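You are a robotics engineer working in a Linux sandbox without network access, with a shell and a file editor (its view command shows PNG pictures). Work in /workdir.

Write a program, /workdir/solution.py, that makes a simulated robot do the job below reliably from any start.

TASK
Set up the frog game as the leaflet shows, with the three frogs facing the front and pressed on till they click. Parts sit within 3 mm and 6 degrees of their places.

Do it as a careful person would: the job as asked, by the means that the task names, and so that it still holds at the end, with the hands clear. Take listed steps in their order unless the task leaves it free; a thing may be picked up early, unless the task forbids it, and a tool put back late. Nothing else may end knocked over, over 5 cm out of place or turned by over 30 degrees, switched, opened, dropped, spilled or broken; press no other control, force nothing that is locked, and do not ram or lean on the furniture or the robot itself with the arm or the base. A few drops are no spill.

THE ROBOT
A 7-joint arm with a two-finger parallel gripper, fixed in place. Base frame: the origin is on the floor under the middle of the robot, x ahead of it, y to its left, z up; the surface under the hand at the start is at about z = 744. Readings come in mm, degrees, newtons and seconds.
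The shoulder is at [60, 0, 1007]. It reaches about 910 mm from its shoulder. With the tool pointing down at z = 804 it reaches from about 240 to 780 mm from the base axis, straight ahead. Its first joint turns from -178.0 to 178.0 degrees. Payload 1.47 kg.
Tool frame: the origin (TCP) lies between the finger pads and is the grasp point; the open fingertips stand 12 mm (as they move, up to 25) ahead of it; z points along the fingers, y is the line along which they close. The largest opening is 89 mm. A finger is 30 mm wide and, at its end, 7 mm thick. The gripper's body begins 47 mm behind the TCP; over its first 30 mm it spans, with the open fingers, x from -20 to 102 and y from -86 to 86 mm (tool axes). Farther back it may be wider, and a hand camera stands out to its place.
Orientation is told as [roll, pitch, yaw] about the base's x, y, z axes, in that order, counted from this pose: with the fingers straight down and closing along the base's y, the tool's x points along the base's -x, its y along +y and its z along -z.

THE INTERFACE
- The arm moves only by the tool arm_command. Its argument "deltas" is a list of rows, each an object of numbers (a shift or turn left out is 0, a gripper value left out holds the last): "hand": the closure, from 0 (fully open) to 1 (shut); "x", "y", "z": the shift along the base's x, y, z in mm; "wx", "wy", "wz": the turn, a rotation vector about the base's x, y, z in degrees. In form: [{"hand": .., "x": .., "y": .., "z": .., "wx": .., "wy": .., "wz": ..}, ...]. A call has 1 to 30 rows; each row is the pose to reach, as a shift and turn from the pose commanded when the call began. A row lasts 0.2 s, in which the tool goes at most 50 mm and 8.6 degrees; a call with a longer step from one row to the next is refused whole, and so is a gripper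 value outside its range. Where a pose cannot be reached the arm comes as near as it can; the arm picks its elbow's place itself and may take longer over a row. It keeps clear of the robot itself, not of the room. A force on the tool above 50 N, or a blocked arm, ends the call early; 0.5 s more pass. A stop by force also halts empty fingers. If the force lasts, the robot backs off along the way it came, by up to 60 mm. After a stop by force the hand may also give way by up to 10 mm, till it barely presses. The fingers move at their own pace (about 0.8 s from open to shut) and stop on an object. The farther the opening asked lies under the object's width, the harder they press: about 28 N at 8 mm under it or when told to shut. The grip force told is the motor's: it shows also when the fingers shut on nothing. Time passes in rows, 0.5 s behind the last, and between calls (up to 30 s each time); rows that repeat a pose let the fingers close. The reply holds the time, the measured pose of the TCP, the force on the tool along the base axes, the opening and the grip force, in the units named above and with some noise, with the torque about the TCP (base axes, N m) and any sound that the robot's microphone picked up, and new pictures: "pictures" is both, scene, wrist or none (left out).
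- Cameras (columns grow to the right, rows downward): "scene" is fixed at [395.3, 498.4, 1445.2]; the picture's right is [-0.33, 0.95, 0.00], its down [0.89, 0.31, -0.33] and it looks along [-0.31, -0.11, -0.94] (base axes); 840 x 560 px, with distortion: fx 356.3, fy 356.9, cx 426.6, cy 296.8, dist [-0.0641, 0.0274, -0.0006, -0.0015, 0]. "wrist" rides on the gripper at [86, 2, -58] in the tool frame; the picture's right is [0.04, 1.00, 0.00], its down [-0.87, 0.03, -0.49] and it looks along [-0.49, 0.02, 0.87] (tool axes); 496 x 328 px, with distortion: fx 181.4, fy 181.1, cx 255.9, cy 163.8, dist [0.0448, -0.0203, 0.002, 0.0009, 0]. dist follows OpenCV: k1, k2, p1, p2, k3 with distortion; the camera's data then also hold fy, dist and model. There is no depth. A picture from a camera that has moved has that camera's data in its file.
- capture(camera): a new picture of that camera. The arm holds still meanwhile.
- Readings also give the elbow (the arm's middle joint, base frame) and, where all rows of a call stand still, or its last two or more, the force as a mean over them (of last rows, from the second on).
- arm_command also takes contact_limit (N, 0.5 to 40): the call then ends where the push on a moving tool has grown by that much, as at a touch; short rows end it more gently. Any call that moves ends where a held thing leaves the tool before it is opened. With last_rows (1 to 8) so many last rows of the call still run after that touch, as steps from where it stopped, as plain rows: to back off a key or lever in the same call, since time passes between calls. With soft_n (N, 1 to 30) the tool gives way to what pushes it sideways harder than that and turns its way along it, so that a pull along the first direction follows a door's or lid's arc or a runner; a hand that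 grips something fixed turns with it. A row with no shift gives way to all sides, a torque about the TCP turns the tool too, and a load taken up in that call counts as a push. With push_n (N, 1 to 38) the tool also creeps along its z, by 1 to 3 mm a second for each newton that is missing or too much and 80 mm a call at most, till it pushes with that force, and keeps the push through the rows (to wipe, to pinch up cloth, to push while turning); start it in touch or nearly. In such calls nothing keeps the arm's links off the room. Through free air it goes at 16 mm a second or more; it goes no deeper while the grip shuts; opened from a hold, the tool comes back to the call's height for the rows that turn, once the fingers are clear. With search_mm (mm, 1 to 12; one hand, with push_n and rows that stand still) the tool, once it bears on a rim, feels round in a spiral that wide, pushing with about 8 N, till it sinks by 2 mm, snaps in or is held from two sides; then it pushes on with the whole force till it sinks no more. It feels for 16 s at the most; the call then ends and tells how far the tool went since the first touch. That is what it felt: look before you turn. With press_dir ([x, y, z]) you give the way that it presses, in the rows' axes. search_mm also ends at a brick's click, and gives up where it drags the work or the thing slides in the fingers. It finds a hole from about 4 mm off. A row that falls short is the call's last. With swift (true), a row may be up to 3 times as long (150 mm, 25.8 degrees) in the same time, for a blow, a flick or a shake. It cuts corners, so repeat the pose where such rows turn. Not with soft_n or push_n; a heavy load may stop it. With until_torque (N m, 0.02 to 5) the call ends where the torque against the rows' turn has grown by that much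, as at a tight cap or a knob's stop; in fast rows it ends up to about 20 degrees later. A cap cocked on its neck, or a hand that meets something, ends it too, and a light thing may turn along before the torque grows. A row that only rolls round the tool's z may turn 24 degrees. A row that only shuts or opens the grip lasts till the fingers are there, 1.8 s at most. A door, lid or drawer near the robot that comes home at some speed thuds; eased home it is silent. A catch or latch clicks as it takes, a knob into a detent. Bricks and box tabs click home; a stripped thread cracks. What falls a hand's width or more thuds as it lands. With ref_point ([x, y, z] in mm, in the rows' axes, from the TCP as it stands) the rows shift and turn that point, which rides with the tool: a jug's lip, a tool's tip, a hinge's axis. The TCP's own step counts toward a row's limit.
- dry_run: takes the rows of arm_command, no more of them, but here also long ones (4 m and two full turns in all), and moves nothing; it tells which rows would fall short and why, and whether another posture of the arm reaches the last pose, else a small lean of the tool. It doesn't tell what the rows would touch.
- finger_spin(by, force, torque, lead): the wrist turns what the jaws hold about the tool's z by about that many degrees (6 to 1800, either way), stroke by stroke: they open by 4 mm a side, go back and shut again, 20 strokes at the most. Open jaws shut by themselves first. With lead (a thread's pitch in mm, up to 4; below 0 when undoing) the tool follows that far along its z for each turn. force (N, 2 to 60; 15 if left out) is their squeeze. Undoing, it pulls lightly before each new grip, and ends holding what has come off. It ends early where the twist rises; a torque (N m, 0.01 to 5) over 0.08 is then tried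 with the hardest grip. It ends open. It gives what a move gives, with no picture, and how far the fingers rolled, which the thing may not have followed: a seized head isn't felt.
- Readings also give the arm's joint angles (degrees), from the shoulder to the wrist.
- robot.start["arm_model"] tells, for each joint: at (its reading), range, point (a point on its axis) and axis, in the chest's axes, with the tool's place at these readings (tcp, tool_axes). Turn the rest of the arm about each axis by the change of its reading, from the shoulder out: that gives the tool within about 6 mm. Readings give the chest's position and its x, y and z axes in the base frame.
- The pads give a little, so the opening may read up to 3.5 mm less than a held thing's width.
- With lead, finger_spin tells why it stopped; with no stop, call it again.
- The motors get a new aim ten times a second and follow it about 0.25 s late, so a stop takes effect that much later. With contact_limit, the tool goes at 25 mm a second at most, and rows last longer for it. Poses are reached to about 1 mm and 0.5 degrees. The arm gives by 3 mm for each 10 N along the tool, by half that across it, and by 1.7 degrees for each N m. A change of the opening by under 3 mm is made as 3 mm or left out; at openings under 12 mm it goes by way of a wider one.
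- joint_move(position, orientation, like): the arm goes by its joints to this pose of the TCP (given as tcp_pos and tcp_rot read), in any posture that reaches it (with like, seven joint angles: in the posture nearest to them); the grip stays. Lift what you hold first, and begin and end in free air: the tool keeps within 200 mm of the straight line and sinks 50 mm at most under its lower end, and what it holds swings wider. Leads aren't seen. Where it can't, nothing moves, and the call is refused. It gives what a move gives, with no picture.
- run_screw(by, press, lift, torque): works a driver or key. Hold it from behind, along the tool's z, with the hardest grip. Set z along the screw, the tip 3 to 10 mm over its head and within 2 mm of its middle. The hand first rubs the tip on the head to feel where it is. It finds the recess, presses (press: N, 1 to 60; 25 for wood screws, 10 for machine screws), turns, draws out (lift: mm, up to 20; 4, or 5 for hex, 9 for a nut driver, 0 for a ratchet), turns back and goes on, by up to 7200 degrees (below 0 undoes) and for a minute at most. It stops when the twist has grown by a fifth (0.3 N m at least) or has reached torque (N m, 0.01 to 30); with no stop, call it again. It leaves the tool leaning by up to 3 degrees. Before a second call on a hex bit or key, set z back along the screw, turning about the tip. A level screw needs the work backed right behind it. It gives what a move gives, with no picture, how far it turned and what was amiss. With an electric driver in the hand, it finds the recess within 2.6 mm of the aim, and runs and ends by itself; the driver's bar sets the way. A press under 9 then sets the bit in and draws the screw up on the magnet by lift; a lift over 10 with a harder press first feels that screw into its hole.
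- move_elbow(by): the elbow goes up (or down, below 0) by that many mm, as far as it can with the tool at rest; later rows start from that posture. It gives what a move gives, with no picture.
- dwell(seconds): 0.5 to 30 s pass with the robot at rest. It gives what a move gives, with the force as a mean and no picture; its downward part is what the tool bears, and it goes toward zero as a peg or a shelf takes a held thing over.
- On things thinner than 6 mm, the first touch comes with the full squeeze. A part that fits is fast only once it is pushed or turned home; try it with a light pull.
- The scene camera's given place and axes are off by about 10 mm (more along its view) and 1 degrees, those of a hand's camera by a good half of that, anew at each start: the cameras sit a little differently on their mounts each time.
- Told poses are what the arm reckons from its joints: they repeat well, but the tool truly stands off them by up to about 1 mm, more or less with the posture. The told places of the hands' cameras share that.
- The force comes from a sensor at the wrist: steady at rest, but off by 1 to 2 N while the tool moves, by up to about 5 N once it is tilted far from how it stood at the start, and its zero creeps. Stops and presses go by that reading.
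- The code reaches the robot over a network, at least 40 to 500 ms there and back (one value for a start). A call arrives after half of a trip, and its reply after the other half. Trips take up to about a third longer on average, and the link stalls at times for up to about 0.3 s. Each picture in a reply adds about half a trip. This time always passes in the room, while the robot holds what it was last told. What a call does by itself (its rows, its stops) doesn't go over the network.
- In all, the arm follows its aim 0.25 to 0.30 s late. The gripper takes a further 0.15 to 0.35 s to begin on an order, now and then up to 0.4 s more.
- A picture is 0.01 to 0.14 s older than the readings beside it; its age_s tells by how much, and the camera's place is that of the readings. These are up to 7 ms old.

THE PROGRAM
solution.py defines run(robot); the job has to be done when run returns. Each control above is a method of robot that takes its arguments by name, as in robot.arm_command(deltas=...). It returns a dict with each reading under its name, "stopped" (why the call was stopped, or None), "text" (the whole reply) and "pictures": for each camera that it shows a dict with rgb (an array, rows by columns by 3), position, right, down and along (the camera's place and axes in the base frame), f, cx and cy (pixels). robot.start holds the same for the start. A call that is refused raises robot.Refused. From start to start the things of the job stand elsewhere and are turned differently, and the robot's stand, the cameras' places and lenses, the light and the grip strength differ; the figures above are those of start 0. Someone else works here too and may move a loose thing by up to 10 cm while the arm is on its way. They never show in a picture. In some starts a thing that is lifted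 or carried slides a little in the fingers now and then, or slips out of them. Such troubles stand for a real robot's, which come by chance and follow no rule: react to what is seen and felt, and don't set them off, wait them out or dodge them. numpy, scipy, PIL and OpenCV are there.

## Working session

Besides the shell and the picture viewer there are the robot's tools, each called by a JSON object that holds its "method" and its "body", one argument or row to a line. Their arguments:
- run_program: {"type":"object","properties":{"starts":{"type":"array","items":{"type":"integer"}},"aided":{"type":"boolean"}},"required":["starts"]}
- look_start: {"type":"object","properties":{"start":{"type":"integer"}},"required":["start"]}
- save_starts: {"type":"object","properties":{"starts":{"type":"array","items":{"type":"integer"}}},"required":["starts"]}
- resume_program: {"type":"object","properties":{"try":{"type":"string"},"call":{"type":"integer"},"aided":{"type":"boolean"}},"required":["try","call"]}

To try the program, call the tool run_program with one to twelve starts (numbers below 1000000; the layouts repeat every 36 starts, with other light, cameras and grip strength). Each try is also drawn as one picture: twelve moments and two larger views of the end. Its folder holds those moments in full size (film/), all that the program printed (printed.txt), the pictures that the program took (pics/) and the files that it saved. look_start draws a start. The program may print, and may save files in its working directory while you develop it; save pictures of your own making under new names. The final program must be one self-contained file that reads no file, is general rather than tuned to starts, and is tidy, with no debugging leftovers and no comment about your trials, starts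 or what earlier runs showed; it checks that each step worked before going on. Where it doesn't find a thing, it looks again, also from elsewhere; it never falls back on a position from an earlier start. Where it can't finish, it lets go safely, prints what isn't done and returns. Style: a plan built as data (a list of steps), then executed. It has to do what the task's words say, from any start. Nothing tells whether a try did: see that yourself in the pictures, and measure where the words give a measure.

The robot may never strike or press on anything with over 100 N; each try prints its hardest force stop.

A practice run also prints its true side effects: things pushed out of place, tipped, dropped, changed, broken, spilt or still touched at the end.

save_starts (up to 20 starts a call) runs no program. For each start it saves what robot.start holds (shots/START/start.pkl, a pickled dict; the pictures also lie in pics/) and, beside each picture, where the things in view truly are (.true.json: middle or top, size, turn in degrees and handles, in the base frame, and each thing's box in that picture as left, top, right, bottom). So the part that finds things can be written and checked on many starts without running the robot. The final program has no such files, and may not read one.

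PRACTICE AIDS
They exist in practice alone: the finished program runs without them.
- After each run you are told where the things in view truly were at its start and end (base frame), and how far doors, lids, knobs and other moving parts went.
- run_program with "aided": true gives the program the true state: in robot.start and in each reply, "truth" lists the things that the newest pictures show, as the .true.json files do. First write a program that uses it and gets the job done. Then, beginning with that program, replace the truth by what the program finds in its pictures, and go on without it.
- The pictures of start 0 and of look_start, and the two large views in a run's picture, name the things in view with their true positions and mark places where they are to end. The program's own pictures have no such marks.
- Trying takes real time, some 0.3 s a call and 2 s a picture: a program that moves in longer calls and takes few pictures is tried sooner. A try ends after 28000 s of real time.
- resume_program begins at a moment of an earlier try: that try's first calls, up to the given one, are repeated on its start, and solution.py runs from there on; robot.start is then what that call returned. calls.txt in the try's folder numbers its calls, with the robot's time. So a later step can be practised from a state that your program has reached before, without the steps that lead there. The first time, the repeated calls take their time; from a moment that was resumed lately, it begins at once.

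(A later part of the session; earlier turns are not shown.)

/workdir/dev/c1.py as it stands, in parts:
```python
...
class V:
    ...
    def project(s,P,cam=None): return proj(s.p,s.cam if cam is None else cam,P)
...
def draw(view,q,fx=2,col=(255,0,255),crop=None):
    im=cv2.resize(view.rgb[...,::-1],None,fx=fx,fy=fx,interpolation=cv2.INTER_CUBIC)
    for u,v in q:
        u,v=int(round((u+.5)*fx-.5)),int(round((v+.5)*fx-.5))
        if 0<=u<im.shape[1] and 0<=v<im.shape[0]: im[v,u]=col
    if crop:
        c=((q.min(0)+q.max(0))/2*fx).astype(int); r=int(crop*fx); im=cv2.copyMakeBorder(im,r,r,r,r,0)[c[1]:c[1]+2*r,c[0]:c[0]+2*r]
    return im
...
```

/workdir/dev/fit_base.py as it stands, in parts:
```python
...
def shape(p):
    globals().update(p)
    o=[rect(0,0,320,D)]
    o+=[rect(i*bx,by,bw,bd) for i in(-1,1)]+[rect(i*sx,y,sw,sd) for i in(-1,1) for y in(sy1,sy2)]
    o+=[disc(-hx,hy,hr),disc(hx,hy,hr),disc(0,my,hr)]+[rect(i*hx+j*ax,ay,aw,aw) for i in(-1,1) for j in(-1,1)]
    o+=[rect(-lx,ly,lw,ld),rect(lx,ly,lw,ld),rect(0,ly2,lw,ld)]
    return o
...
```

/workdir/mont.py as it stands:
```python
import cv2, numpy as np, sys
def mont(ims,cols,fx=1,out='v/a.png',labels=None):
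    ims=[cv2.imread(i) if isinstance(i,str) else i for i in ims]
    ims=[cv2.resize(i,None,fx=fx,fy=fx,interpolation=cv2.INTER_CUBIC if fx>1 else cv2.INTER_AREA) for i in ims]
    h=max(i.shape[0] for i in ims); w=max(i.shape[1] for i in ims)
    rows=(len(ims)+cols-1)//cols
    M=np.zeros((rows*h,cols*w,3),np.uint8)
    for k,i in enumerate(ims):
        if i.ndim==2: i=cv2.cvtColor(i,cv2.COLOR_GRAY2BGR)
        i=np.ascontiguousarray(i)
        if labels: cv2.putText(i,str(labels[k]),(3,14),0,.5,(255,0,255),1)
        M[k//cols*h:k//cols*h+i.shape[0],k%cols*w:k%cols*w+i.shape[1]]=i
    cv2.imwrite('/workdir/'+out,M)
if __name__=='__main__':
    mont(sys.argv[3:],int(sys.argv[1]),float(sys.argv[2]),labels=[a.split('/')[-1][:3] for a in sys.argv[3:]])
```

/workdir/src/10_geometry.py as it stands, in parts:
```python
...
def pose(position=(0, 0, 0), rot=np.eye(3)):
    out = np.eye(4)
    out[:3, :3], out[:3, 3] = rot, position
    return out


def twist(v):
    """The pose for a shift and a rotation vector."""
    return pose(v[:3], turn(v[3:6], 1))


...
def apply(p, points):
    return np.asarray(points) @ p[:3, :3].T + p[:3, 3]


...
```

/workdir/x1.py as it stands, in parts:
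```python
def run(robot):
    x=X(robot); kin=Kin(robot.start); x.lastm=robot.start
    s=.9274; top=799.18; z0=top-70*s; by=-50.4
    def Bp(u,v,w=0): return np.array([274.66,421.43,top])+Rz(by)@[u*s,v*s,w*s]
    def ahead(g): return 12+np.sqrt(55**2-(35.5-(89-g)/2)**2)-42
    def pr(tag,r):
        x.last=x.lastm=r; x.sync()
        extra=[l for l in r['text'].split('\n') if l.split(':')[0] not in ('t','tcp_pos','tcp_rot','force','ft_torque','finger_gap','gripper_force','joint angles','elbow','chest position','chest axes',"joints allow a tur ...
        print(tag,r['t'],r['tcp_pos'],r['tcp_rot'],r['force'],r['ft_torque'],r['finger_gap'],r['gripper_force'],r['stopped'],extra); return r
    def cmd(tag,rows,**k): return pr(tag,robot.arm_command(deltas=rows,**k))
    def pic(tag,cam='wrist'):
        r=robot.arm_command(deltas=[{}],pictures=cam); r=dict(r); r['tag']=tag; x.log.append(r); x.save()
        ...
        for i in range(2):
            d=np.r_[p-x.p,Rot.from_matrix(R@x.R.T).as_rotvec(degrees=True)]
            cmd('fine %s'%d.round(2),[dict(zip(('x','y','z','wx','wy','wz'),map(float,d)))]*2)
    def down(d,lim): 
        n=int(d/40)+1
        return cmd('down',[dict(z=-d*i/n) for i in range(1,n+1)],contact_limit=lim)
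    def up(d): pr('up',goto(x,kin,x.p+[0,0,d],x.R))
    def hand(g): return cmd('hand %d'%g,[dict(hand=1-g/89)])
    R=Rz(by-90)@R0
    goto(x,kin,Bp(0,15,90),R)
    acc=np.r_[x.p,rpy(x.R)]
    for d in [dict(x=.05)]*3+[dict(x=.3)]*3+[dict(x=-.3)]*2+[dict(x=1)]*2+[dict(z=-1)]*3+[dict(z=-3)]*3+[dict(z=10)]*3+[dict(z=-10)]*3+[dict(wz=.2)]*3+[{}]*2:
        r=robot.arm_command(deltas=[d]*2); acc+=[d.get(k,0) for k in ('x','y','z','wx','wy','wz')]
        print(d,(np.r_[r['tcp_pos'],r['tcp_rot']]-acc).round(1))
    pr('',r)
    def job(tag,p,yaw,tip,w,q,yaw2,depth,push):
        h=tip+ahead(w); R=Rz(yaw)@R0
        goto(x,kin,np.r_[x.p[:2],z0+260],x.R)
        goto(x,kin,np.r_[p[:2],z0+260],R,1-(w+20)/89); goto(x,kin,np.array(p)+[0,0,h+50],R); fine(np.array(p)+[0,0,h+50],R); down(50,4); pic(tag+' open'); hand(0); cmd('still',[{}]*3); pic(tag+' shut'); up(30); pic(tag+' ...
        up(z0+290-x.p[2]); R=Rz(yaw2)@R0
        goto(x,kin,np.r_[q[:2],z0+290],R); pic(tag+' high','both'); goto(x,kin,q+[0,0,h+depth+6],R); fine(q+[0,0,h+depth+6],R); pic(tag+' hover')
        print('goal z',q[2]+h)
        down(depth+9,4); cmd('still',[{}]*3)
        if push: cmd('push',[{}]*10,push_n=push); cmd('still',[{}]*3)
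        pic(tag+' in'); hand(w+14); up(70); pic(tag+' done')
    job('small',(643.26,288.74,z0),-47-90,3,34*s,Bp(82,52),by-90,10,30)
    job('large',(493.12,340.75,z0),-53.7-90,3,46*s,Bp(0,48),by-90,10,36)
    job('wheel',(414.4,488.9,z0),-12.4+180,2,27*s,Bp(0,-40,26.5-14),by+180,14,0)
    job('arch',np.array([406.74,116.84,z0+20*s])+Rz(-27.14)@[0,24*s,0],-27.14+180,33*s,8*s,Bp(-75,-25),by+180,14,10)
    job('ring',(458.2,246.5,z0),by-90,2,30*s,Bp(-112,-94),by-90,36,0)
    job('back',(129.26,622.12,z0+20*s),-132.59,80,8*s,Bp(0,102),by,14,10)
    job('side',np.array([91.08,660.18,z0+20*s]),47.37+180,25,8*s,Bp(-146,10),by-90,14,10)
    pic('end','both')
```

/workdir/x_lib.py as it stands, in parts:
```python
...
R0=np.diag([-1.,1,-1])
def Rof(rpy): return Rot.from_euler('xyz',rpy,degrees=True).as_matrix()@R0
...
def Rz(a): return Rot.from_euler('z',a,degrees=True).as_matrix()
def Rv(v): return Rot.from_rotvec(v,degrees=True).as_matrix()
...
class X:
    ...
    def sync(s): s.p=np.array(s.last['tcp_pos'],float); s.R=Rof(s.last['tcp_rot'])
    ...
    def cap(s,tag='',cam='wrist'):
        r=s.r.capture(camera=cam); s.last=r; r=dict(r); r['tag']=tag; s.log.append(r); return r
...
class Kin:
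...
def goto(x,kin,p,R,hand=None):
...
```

View /workdir/v/a.png

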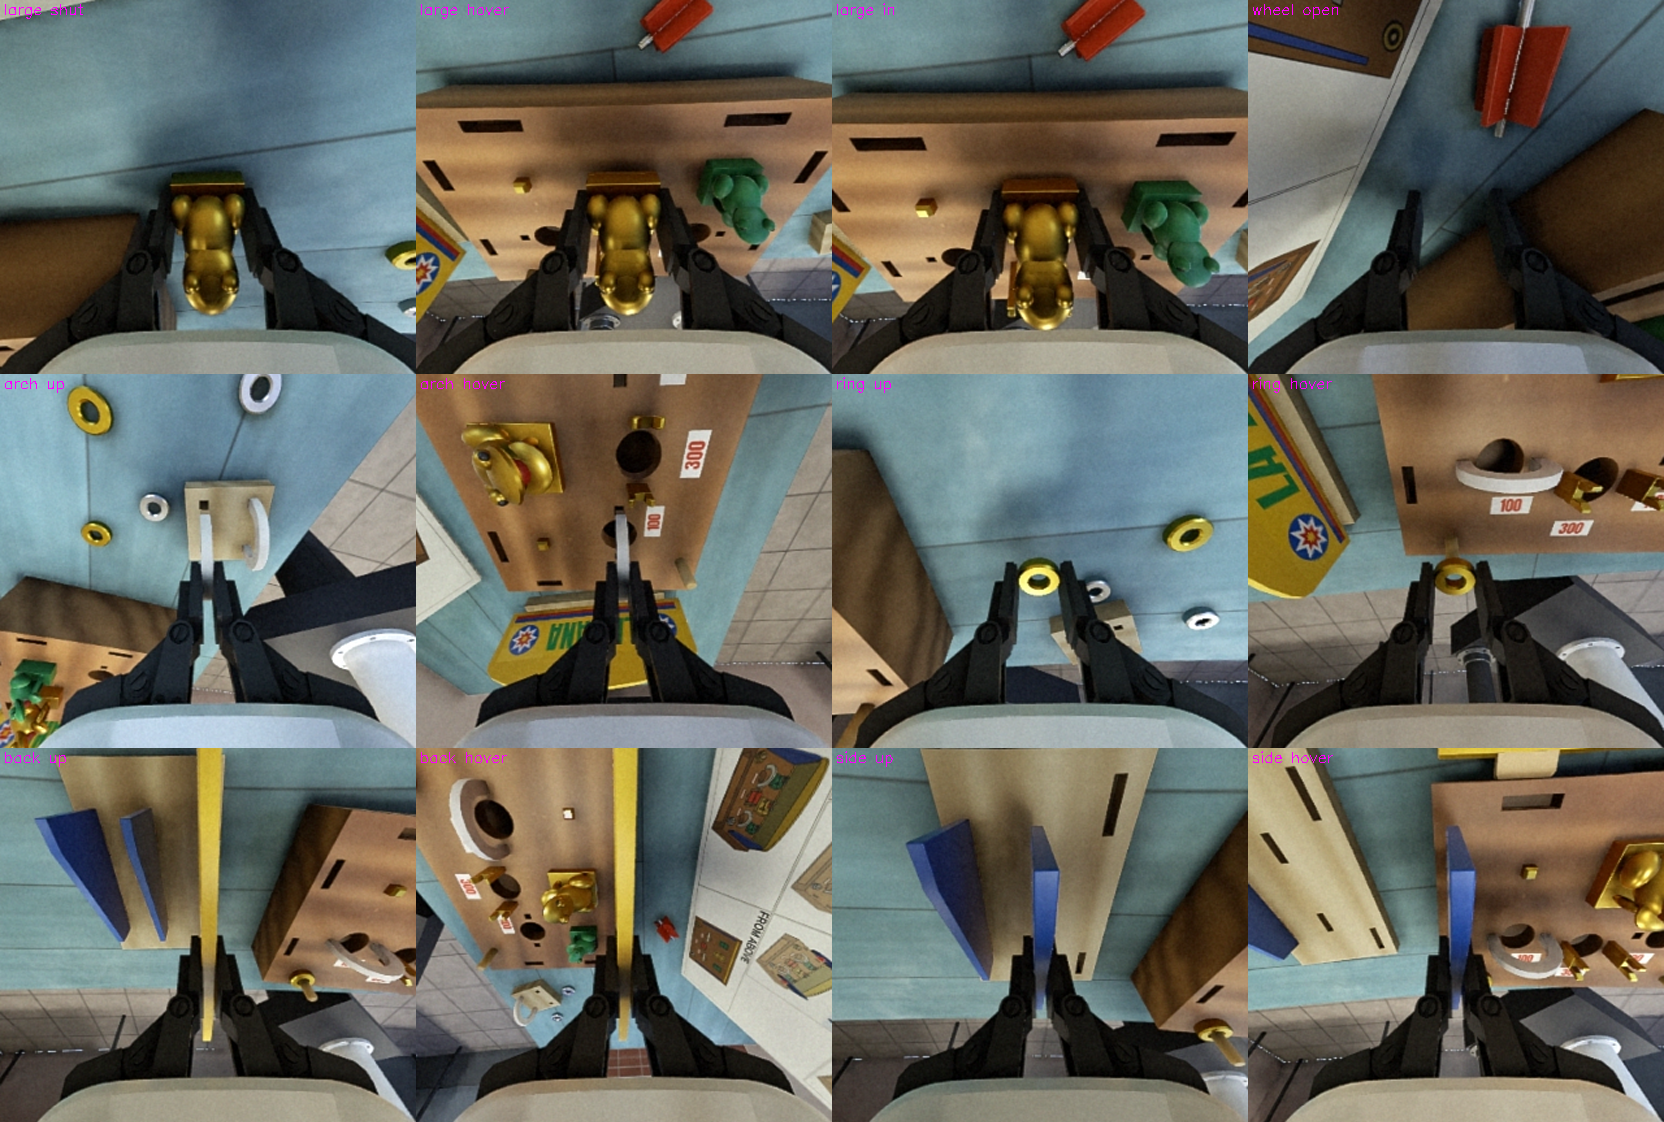

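```bash
cd /workdir
awk '$2>125 && $2<133' runs/008_start74/calls.txt; python3 - <<'E'
s=open('x1.py').read()
open('x_exp.py','w').write(s)
s=s.replace("kin=Kin(robot.start)","kin=Kin(pickle.load(open('/workdir/shots/74/start.pkl','rb')))").replace("r['stopped'],extra","[e[:60] for e in extra]")
a=s.index("    R=Rz(by-90)@R0")
s=s[:a]+'''    R=Rz(by-90)@R0
    hand(0)
    for (u,v,g) in [(0,25,0),(0,15,0),(0,8,0),(0,0,0),(0,-15,0),(0,8,33),(0,8,12),(0,0,12)]:
        goto(x,kin,Bp(u,48+v,66)+[0,0,25],R,1-g/89); r=robot.arm_command(deltas=[dict(z=-45)],contact_limit=2); x.last=x.lastm=r; x.sync()
        print(u,v,g,'tip h',round((x.p[2]-ahead(g)-top)/s,1),r['force']); goto(x,kin,Bp(u,48+v,66)+[0,0,25],R)
    down(15,3)
    cmd('press',[dict(z=-i) for i in range(1,16)],contact_limit=38); cmd('still',[{}]*3); pic('p'); up(100)
    for u,v,g in [(0,0,0),(0,2,7)]:
        goto(x,kin,Bp(82+u,52+v,76)+[0,0,25],R,1-g/89); r=robot.arm_command(deltas=[dict(z=-45)],contact_limit=2); x.last=x.lastm=r; x.sync()
        print(u,v,g,'tip h',round((x.p[2]-ahead(g)-top)/s,1),r['force']); goto(x,kin,Bp(82+u,52+v,76)+[0,0,25],R)
    up(150)
    c=x.cap('s','scene')['pictures']['scene']; print(c['position'],c['along'],c['f'])
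    goto(x,kin,np.array([450,0,1050]),Rz(180)@R0,0); pic('clear','scene')
    p=c['position']+c['along']*330
    az=np.degrees(np.arctan2(p[1],p[0]-60))
    for k in (0,60,90,150,180):
        R=Rz(az+60)@Rv([0,-70,0])@Rz(180+k-90)@R0
        if goto(x,kin,p+R[:,2]*60,R): pic('g','scene')
'''
open('x1.py','w').write(s)
E
cat x_lib.py x1.py > solution.py
```

```text
80 127.0 s arm_command
81 128.5 s arm_command
82 129.4 s arm_command
83 131.2 s arm_command
```

{"method": "resume_program", "body": {
  "try": "008_start74",
  "call": 82
}}

```text
start 74: the program ran to its end; ended at 227 s after 52 calls; force stops 0; side effects: none; picture: runs/009_start74/film.png
truly, at the start (base frame, mm): yellow back board middle [130.0, 623.0, 799.0], turned -133.0 degrees; blue side board middle [92.0, 660.0, 781.0], turned 47.0 degrees; blue side board middle [52.0, 697.0, 781.0], turned 47.0 degrees; red paddle wheel middle [415.0, 489.0, 747.0], turned -13.0 degrees; white arch middle [397.0, 96.0, 768.0], turned 153.0 degrees; white arch middle [417.0, 136.0, 768.0], turned 153.0 degrees; gold throwing ring middle [459.0, 246.0, 738.0], turned -52.0 degrees; gold throwing ring middle [542.0, 168.0, 738.0], turned -89.0 degrees; silver throwing ring middle [455.0, 172.0, 738.0], turned -84.0 degrees; silver throwing ring middle [495.0, 52.0, 738.0], turned 24.0 degrees; large gold frog middle [492.0, 339.0, 763.0], turned -54.0 degrees; small green frog middle [643.0, 287.0, 756.0], turned -47.0 degrees; small green frog middle [603.0, -13.0, 750.0], turned 12.0 degrees; frog game base middle [275.0, 421.0, 783.0], turned -51.0 degrees; slotted board holder middle [91.0, 659.0, 743.0], turned -43.0 degrees; arch holder middle [407.0, 116.0, 743.0], turned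 -27.0 degrees
truly, at the end (base frame, mm): yellow back board middle [130.0, 623.0, 799.0], turned -133.0 degrees; blue side board middle [92.0, 660.0, 781.0], turned 47.0 degrees; blue side board middle [52.0, 697.0, 781.0], turned 47.0 degrees; red paddle wheel middle [415.0, 489.0, 747.0], turned -13.0 degrees; white arch middle [397.0, 96.0, 768.0], turned 153.0 degrees; frog game base middle [275.0, 422.0, 783.0], turned -50.0 degrees; slotted board holder middle [91.0, 659.0, 743.0], turned -43.0 degrees; leaflet middle [529.0, 608.0, 874.0], turned -45.0 degrees
hand 0 131.4 [311.9, 452.1, 891.5] [0.0, 0.0, -140.2] [0.1, 0.1, -0.1] [-0.02, 0.03, 0.01] 0.0 16.7 ['mean force: [0.09, 0.09, -0.1]']
0 25 0 tip h 40.3 [1.0, 0.5, 0.9]
0 15 0 tip h 50.0 [0.6, 0.6, 0.1]
0 8 0 tip h 56.5 [0.6, 0.6, 0.2]
0 0 0 tip h 62.2 [0.6, 0.4, 0.3]
0 -15 0 tip h 63.7 [0.0, -0.2, 0.3]
0 8 33 tip h 30.3 [0.2, 0.2, 0.4]
0 8 12 tip h 57.2 [0.1, 0.1, 0.0]
0 0 12 tip h 61.2 [0.7, -0.1, 0.0]
down 165.9 [308.6, 450.2, 881.8] [-0.1, 0.4, -140.5] [0.3, 0.3, 0.2] [-0.02, 0.01, 0.0] 12.0 0.1 ['stopped in row 1: the force on the tool changed by as much a']
press 169.6 [310.8, 453.0, 877.3] [-0.3, 0.9, -140.4] [0.9, -0.3, 15.2] [-0.17, 0.18, 0.03] 12.5 1.3 []
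still 170.9 [310.7, 452.9, 877.1] [-0.4, 0.9, -140.5] [0.8, -0.2, 15.1] [-0.16, 0.17, 0.03] 12.5 2.0 ['mean force: [0.83, -0.24, 15.14]']
up 173.8 [308.5, 450.1, 967.2] [-0.1, 0.3, -140.5] [0.2, 0.0, -0.3] [-0.02, 0.03, -0.01] 12.0 0.0 []
0 0 0 tip h 48.0 [0.0, -0.5, 1.1]
0 2 7 tip h 46.9 [0.4, -0.2, 0.6]
up 185.9 [361.5, 394.9, 1045.5] [0.0, -0.1, -140.4] [0.1, 0.1, -0.1] [-0.01, 0.02, 0.0] 7.9 0.1 []
[ 221.4  646.1 1434.5] [ 0.0919 -0.2588 -0.9616] 366.1
```

```bash
cd /workdir; d=$(ls -d runs/*|tail -1); echo $d; python3 - <<E
import pickle
from mont import *
L=pickle.load(open('$d/log.pkl','rb'))
mont([r['pictures']['scene']['rgb'][...,::-1] for r in L if r['tag'] in('g','clear')],3,.66)
E
```

```text
runs/009_start74
```

View /workdir/v/a.png

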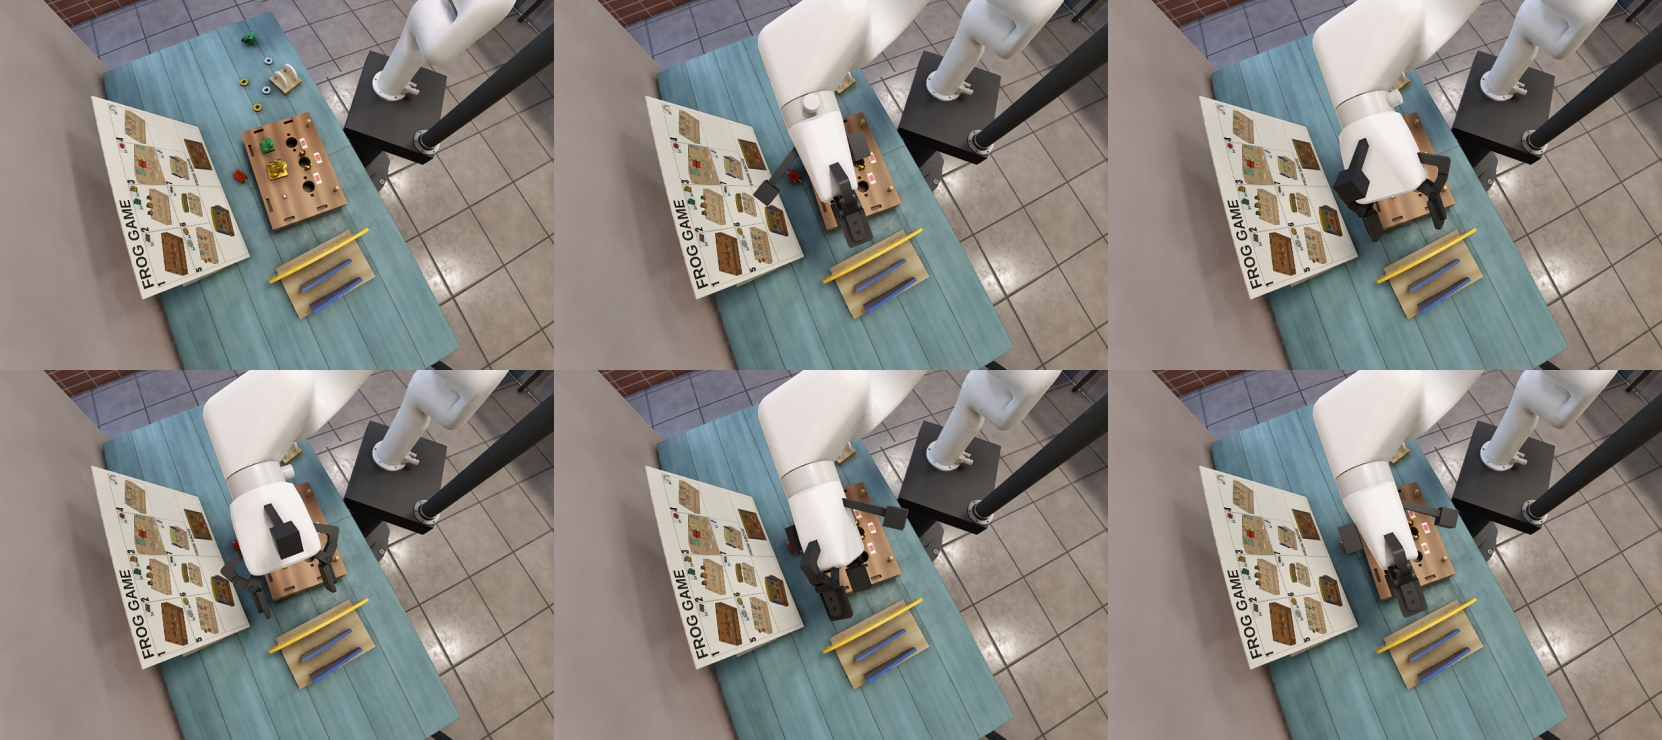

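```bash
cd /workdir
python3 - <<'E'
s=open('x1.py').read()
a=s.index("    R=Rz(by-90)@R0")
s=s[:a]+'''    R=Rz(by-90)@R0
    print('arm_model' in robot.start)
    goto(x,kin,Bp(0,48+2,66)+[0,0,25],R,1-42/89); goto(x,kin,Bp(0,48+2,33)+[0,0,24.5],R); hand(0)
    try: cmd('soft',[{}]*10,push_n=10,soft_n=2)
    except robot.Refused as e: print(e)
    for f in (15,20,25,30,34,38):
        F=x.last['force']
        r=cmd('press %d'%f,[dict(x=F[0]*.6,y=F[1]*.6)]*8,push_n=f)
    pic('p'); hand(50); up(80)
    goto(x,kin,Bp(0,48-15,66)+[0,0,25],R,1); r=robot.arm_command(deltas=[dict(z=-45)],contact_limit=2); x.last=x.lastm=r; x.sync()
    print('tip h',round((x.p[2]-ahead(0)-top)/s,1),r['force'])
'''
open('x1.py','w').write(s)
E
cat x_lib.py x1.py > solution.py
```

```text
(no output)
```

{"method": "resume_program", "body": {
  "try": "008_start74",
  "call": 82
}}

```text
start 74: the program ran to its end; ended at 158 s after 15 calls; force stops 0; side effects: rana frog big is still touched; picture: runs/010_start74/film.png
truly, at the start (base frame, mm): yellow back board middle [130.0, 623.0, 799.0], turned -133.0 degrees; blue side board middle [92.0, 660.0, 781.0], turned 47.0 degrees; blue side board middle [52.0, 697.0, 781.0], turned 47.0 degrees; red paddle wheel middle [415.0, 489.0, 747.0], turned -13.0 degrees; white arch middle [397.0, 96.0, 768.0], turned 153.0 degrees; white arch middle [417.0, 136.0, 768.0], turned 153.0 degrees; gold throwing ring middle [459.0, 246.0, 738.0], turned -52.0 degrees; gold throwing ring middle [542.0, 168.0, 738.0], turned -89.0 degrees; silver throwing ring middle [455.0, 172.0, 738.0], turned -84.0 degrees; silver throwing ring middle [495.0, 52.0, 738.0], turned 24.0 degrees; large gold frog middle [492.0, 339.0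, 763.0], turned -54.0 degrees; small green frog middle [643.0, 287.0, 756.0], turned -47.0 degrees; small green frog middle [603.0, -13.0, 750.0], turned 12.0 degrees; frog game base middle [275.0, 421.0, 783.0], turned -51.0 degrees; slotted board holder middle [91.0, 659.0, 743.0], turned -43.0 degrees; arch holder middle [407.0, 116.0, 743.0], turned -27.0 degrees
truly, at the end (base frame, mm): yellow back board middle [130.0, 623.0, 799.0], turned -133.0 degrees; blue side board middle [92.0, 660.0, 781.0], turned 47.0 degrees; blue side board middle [52.0, 697.0, 781.0], turned 47.0 degrees; red paddle wheel middle [415.0, 489.0, 747.0], turned -13.0 degrees; white arch middle [397.0, 96.0, 768.0], turned 153.0 degrees; white arch middle [417.0, 136.0, 768.0], turned 153.0 degrees; gold throwing ring middle [459.0, 246.0, 738.0], turned -52.0 degrees; gold throwing ring middle [542.0, 168.0, 738.0], turned -89.0 degrees; silver throwing ring middle [455.0, 172.0, 738.0], turned -84.0 degrees; silver throwing ring middle [495.0, 52.0, 738.0], turned 24.0 degrees; large gold frog middle [308.0, 449.0, 828.0], turned -50.0 degrees; small green frog middle [360.0, 393.0, 821.0], turned -50.0 degrees; small green frog middle [603.0, -13.0, 750.0], turned 12.0 degrees; frog game base middle [275.0, 422.0, 783.0], turned -50.0 degrees; leaflet middle [529.0, 608.0, 874.0], turned -45.0 degrees; slotted board holder middle [91.0, 659.0, 743.0], turned -43.0 degrees
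True
hand 0 134.2 [310.5, 450.3, 854.9] [0.4, 0.4, -140.8] [0.7, -0.8, 1.6] [-0.08, -0.05, 0.0] 28.8 27.5 ['mean force: [0.31, -0.5, 1.0]']
soft 136.8 [310.7, 450.5, 854.8] [0.3, 0.5, -140.7] [0.5, 0.2, 8.8] [-0.09, -0.09, 0.02] 28.8 28.1 ['mean force: [-0.41, -1.7, 8.7]']
press 15 139.2 [310.9, 450.7, 854.7] [0.3, 0.3, -140.7] [-2.3, -2.9, 14.5] [-0.26, -0.01, -0.01] 28.8 28.2 ['mean force: [-2.33, -3.39, 14.74]']
press 20 141.5 [310.8, 450.4, 854.6] [0.1, 0.7, -140.8] [-0.9, -2.3, 19.7] [-0.19, 0.03, 0.0] 28.8 27.9 ['mean force: [-0.77, -2.07, 19.57]']
press 25 143.8 [310.5, 450.1, 853.2] [0.2, 0.9, -140.8] [-0.8, -1.6, 23.6] [-0.29, -0.01, -0.03] 28.8 28.0 ['mean force: [-1.22, -2.25, 24.31]', 'heard: snap']
press 30 146.1 [310.6, 450.1, 853.2] [0.2, 0.9, -140.8] [-2.9, -5.3, 30.9] [-0.38, 0.04, -0.04] 28.8 28.0 ['mean force: [-2.66, -4.84, 30.05]']
press 34 148.4 [310.4, 449.9, 853.2] [0.0, 1.4, -140.9] [-0.4, -0.1, 33.6] [-0.37, 0.02, -0.08] 28.8 27.8 ['mean force: [-0.28, 0.19, 32.89]']
press 38 150.7 [310.4, 449.9, 853.2] [0.0, 1.5, -140.9] [-1.8, -2.7, 38.9] [-0.42, 0.04, -0.09] 28.8 27.5 ['mean force: [-1.64, -2.36, 38.25]']
hand 50 153.4 [311.1, 450.4, 853.3] [0.1, 1.5, -140.9] [0.1, 0.1, 0.1] [-0.01, 0.02, 0.0] 50.4 0.1 ['mean force: [0.23, 0.04, -0.01]']
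up 154.8 [306.4, 441.4, 907.1] [0.3, 0.0, -140.9] [0.3, 0.2, -0.1] [-0.03, 0.06, 0.0] 50.4 0.0 []
tip h 62.4 [0.1, -0.1, 0.5]
```

```bash
cd /workdir
awk '$2>299 && $2<309' runs/008_start74/calls.txt; python3 - <<'E'
s=open('x1.py').read()
a=s.index("    R=Rz(by-90)@R0")
s=s[:a]+'''    ex,ey=Rz(by)[:,0],Rz(by)[:,1]
    row=lambda d:dict(x=float(d[0]),y=float(d[1]),z=float(d[2]))
    cur=np.zeros(3); zh=x.p[2]
    for u,v in [(0,0),(0,.7),(0,1.4),(0,2.1),(0,-.7),(0,-1.4),(0,-2.1),(0,-2.8),(0,-3.5),(1.5,-1.2),(3,-1.2),(-1.5,-1.2),(-3,-1.2)]:
        n=u*ex+v*ey
        robot.arm_command(deltas=[row([0,0,zh-x.p[2]])]*2+[row(n-cur+[0,0,zh-x.p[2]])]*2); cur=n
        r=robot.arm_command(deltas=[dict(z=-24)],contact_limit=4); x.last=r; x.sync()
        tip=x.p+x.R[:,2]*118-Bp(0,102)
        print(u,v,'tip',(Rz(by).T@tip).round(1),r['tcp_rot'][2],r['force'],r['ft_torque'])
    n=2.5*ex+1.5*ey
    robot.arm_command(deltas=[row([0,0,zh-x.p[2]])]*2+[row(n-cur+[0,0,zh-x.p[2]])]*2); cur=n
    r=robot.arm_command(deltas=[{}]*3,push_n=8,search_mm=5); print(r['text'])
'''
open('x1.py','w').write(s)
E
cat x_lib.py x1.py > solution.py
```

```text
174 299.4 s arm_command
175 302.3 s arm_command
176 303.4 s arm_command
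177 304.4 s arm_command
178 305.4 s arm_command
179 306.8 s arm_command
180 308.1 s arm_command
```

{"method": "resume_program", "body": {
  "try": "008_start74",
  "call": 178
}}

```text
start 74: the program ran to its end; ended at 356 s after 28 calls; force stops 0; side effects: rana back is still touched; picture: runs/011_start74/film.png
truly, at the start (base frame, mm): yellow back board middle [130.0, 623.0, 799.0], turned -133.0 degrees; blue side board middle [92.0, 660.0, 781.0], turned 47.0 degrees; blue side board middle [52.0, 697.0, 781.0], turned 47.0 degrees; red paddle wheel middle [415.0, 489.0, 747.0], turned -13.0 degrees; white arch middle [397.0, 96.0, 768.0], turned 153.0 degrees; white arch middle [417.0, 136.0, 768.0], turned 153.0 degrees; gold throwing ring middle [459.0, 246.0, 738.0], turned -52.0 degrees; gold throwing ring middle [542.0, 168.0, 738.0], turned -89.0 degrees; silver throwing ring middle [455.0, 172.0, 738.0], turned -84.0 degrees; silver throwing ring middle [495.0, 52.0, 738.0], turned 24.0 degrees; large gold frog middle [492.0, 339.0, 763.0], turned -54.0 degrees; small green frog middle [643.0, 287.0, 756.0], turned -47.0 degrees; small green frog middle [603.0, -13.0, 750.0], turned 12.0 degrees; frog game base middle [275.0, 421.0, 783.0], turned -51.0 degrees; slotted board holder middle [91.0, 659.0, 743.0], turned -43.0 degrees; arch holder middle [407.0, 116.0, 743.0], turned -27.0 degrees
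truly, at the end (base frame, mm): yellow back board middle [349.0, 482.0, 846.0], turned -50.0 degrees; blue side board middle [92.0, 661.0, 781.0], turned 47.0 degrees; blue side board middle [52.0, 697.0, 781.0], turned 47.0 degrees; red paddle wheel middle [488.0, 448.0, 747.0], turned -15.0 degrees; white arch middle [397.0, 97.0, 768.0], turned 153.0 degrees; white arch middle [213.0, 460.0, 815.0], turned 130.0 degrees; gold throwing ring middle [142.0, 446.0, 803.0], turned -53.0 degrees; silver throwing ring middle [455.0, 172.0, 738.0], turned -84.0 degrees; silver throwing ring middle [495.0, 52.0, 738.0], turned 24.0 degrees; large gold frog middle [308.0, 449.0, 829.0], turned -50.0 degrees; small green frog middle [360.0, 393.0, 821.0], turned -50.0 degrees; frog game base middle [275.0, 422.0, 783.0], turned -50.0 degrees; leaflet middle [529.0, 608.0, 874.0], turned -45.0 degrees; slotted board holder middle [91.0, 659.0, 743.0], turned -43.0 degrees; arch holder middle [407.0, 117.0, 743.0], turned -27.0 degrees
0 0 tip [0.4 1.9 0.3] -50.0 [0.5, -0.2, -0.2] [0.06, 0.07, 0.0]
0 0.7 tip [0.2 2.3 0.2] -50.0 [0.4, -0.1, -0.1] [-0.04, 0.09, 0.01]
0 1.4 tip [0.7 2.7 0.2] -50.0 [0.2, -0.1, -0.3] [0.01, 0.03, -0.01]
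0 2.1 tip [0.3 3.1 0. ] -50.0 [0.3, -0.4, -0.2] [-0.03, 0.08, 0.0]
0 -0.7 tip [-0.1  0.2  0. ] -50.0 [0.4, -0.2, -0.5] [0.01, 0.08, 0.0]
0 -1.4 tip [ 0.2 -1.   0.1] -50.0 [0.2, -0.3, -0.1] [-0.01, 0.05, 0.0]
0 -2.1 tip [ 0.2 -0.6 -0.2] -50.0 [0.3, -0.2, -0.1] [-0.01, 0.04, -0.01]
0 -2.8 tip [ 0.5 -1.3 -0.2] -50.0 [0.2, -0.3, -0.4] [0.01, 0.03, -0.02]
0 -3.5 tip [-0.1 -2.3 -0.3] -50.0 [0.3, 0.0, -0.4] [-0.01, 0.04, -0.01]
1.5 -1.2 tip [ 1.7  0.1 -0.6] -50.0 [0.4, -0.5, -0.3] [0.01, 0.06, 0.0]
3 -1.2 tip [ 2.7 -0.3 -0.6] -50.0 [0.3, -0.2, -1.6] [0.01, 0.04, 0.0]
-1.5 -1.2 tip [-1.4 -0.5 -0.5] -50.0 [0.1, -0.3, -0.1] [-0.06, 0.01, -0.02]
-3 -1.2 tip [-3.  -0.3 -0.6] -50.0 [0.4, -0.2, -0.3] [0.03, 0.04, -0.02]
t: 356.2
tcp_pos: [352.0, 480.7, 903.0]
tcp_rot: [-0.8, 0.7, -50.8]
force: [-0.2, 0.6, -0.4]
mean force: [-0.11, -1.3, 5.32]
ft_torque: [0.01, 0.01, -0.01]
finger_gap: 7.2
gripper_force: 28.6
joint angles: [39.3, 22.7, 22.1, 99.6, -8.5, 60.0, -65.0]
elbow: [169.9, 115.1, 1258.0]
joints allow a turn about the tool's z of: [250.0, -140.0]
the tool went since the first touch: [1.7, -1.8, -12.8]
chest position: [-0.0, 0.1, 1006.9]
chest axes: [[1.0, 0.0, 0.0], [0.0, 1.0, 0.0], [0.0, 0.0, 1.0]]
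stopped in row 3: it sank and bears again, or is held from two sides; the commanded pose is now the measured one
```

```bash
cd /workdir; cat > dev/fit_hand.py <<'E'
from dev.c1 import *
from types import SimpleNamespace as NS
c=pickle.load(open('dev/cal2.pkl','rb'))
L=pickle.load(open('runs/006_start2/log.pkl','rb'))
def tool(r): return pose(r['tcp_pos'],Rof(r['tcp_rot']))
def ahead(g): return 12+np.sqrt(55**2-(35.5-(89-g)/2)**2)-42
def hand(g):
    a=ahead(g); h=g/2; o=[]
    for i in(-1,1):
        o+=[box((-12,i*h,a-5),(12,i*(h+7),a)),box((-16,i*h,a-40),(16,i*(h+7),a-5)),box((-12,i*(h+3),a-52),(12,i*(h+14),a-18)),
            box((-14,i*(h+3),a-68),(14,i*(h+34),a-46)),box((-14,i*15,-72),(14,i*max(h+42,62),a-58))]
    o+=[box((-20,-52,-77),(20,52,-47)),box((-38,-56,-150),(38,56,-77)),box((66,-22,-84),(108,22,-47)),box((30,-10,-130),(80,10,-70)),box((-55,-20,-118),(-25,20,-78))]
    return o
def wire(v,T,g,fx):
    im=draw(v,[],fx); im=(255*(im/255)**.6).astype(np.uint8)
    for b in hand(g):
        if b[:,0].min()>0 and v.rgb.shape[0]<400: continue
        for i in range(8):
            for j in (1,2,4):
                if not i&j:
                    q=(v.project(apply(T,np.linspace(b[i],b[i|j],6)))+.5)*fx
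                    cv2.polylines(im,[(q*16).astype(np.int32)],False,(0,255,0),1,cv2.LINE_AA,4)
    return im
vs=[V(r) for r in L]
for v in vs: v.cam=v.told@twist(c[5:11])
o=[wire(vs[i],tool(L[i]),L[i]['finger_gap'],2)[300:,220:780] for i in (2,5)]
G=[r for r in pickle.load(open('runs/009_start74/log.pkl','rb')) if r['tag']=='g']
for r in (G[0],G[2],G[4]):
    v=V(r,'scene'); im=wire(v,tool(r),89,2); u,w=(v.project(apply(tool(r),[10,0,-60]))*2).astype(int); o.append(im[w-220:w+220,u-220:u+220])
mont(o,3)
E
python3 -m dev.fit_hand
```

```text
(no output)
```

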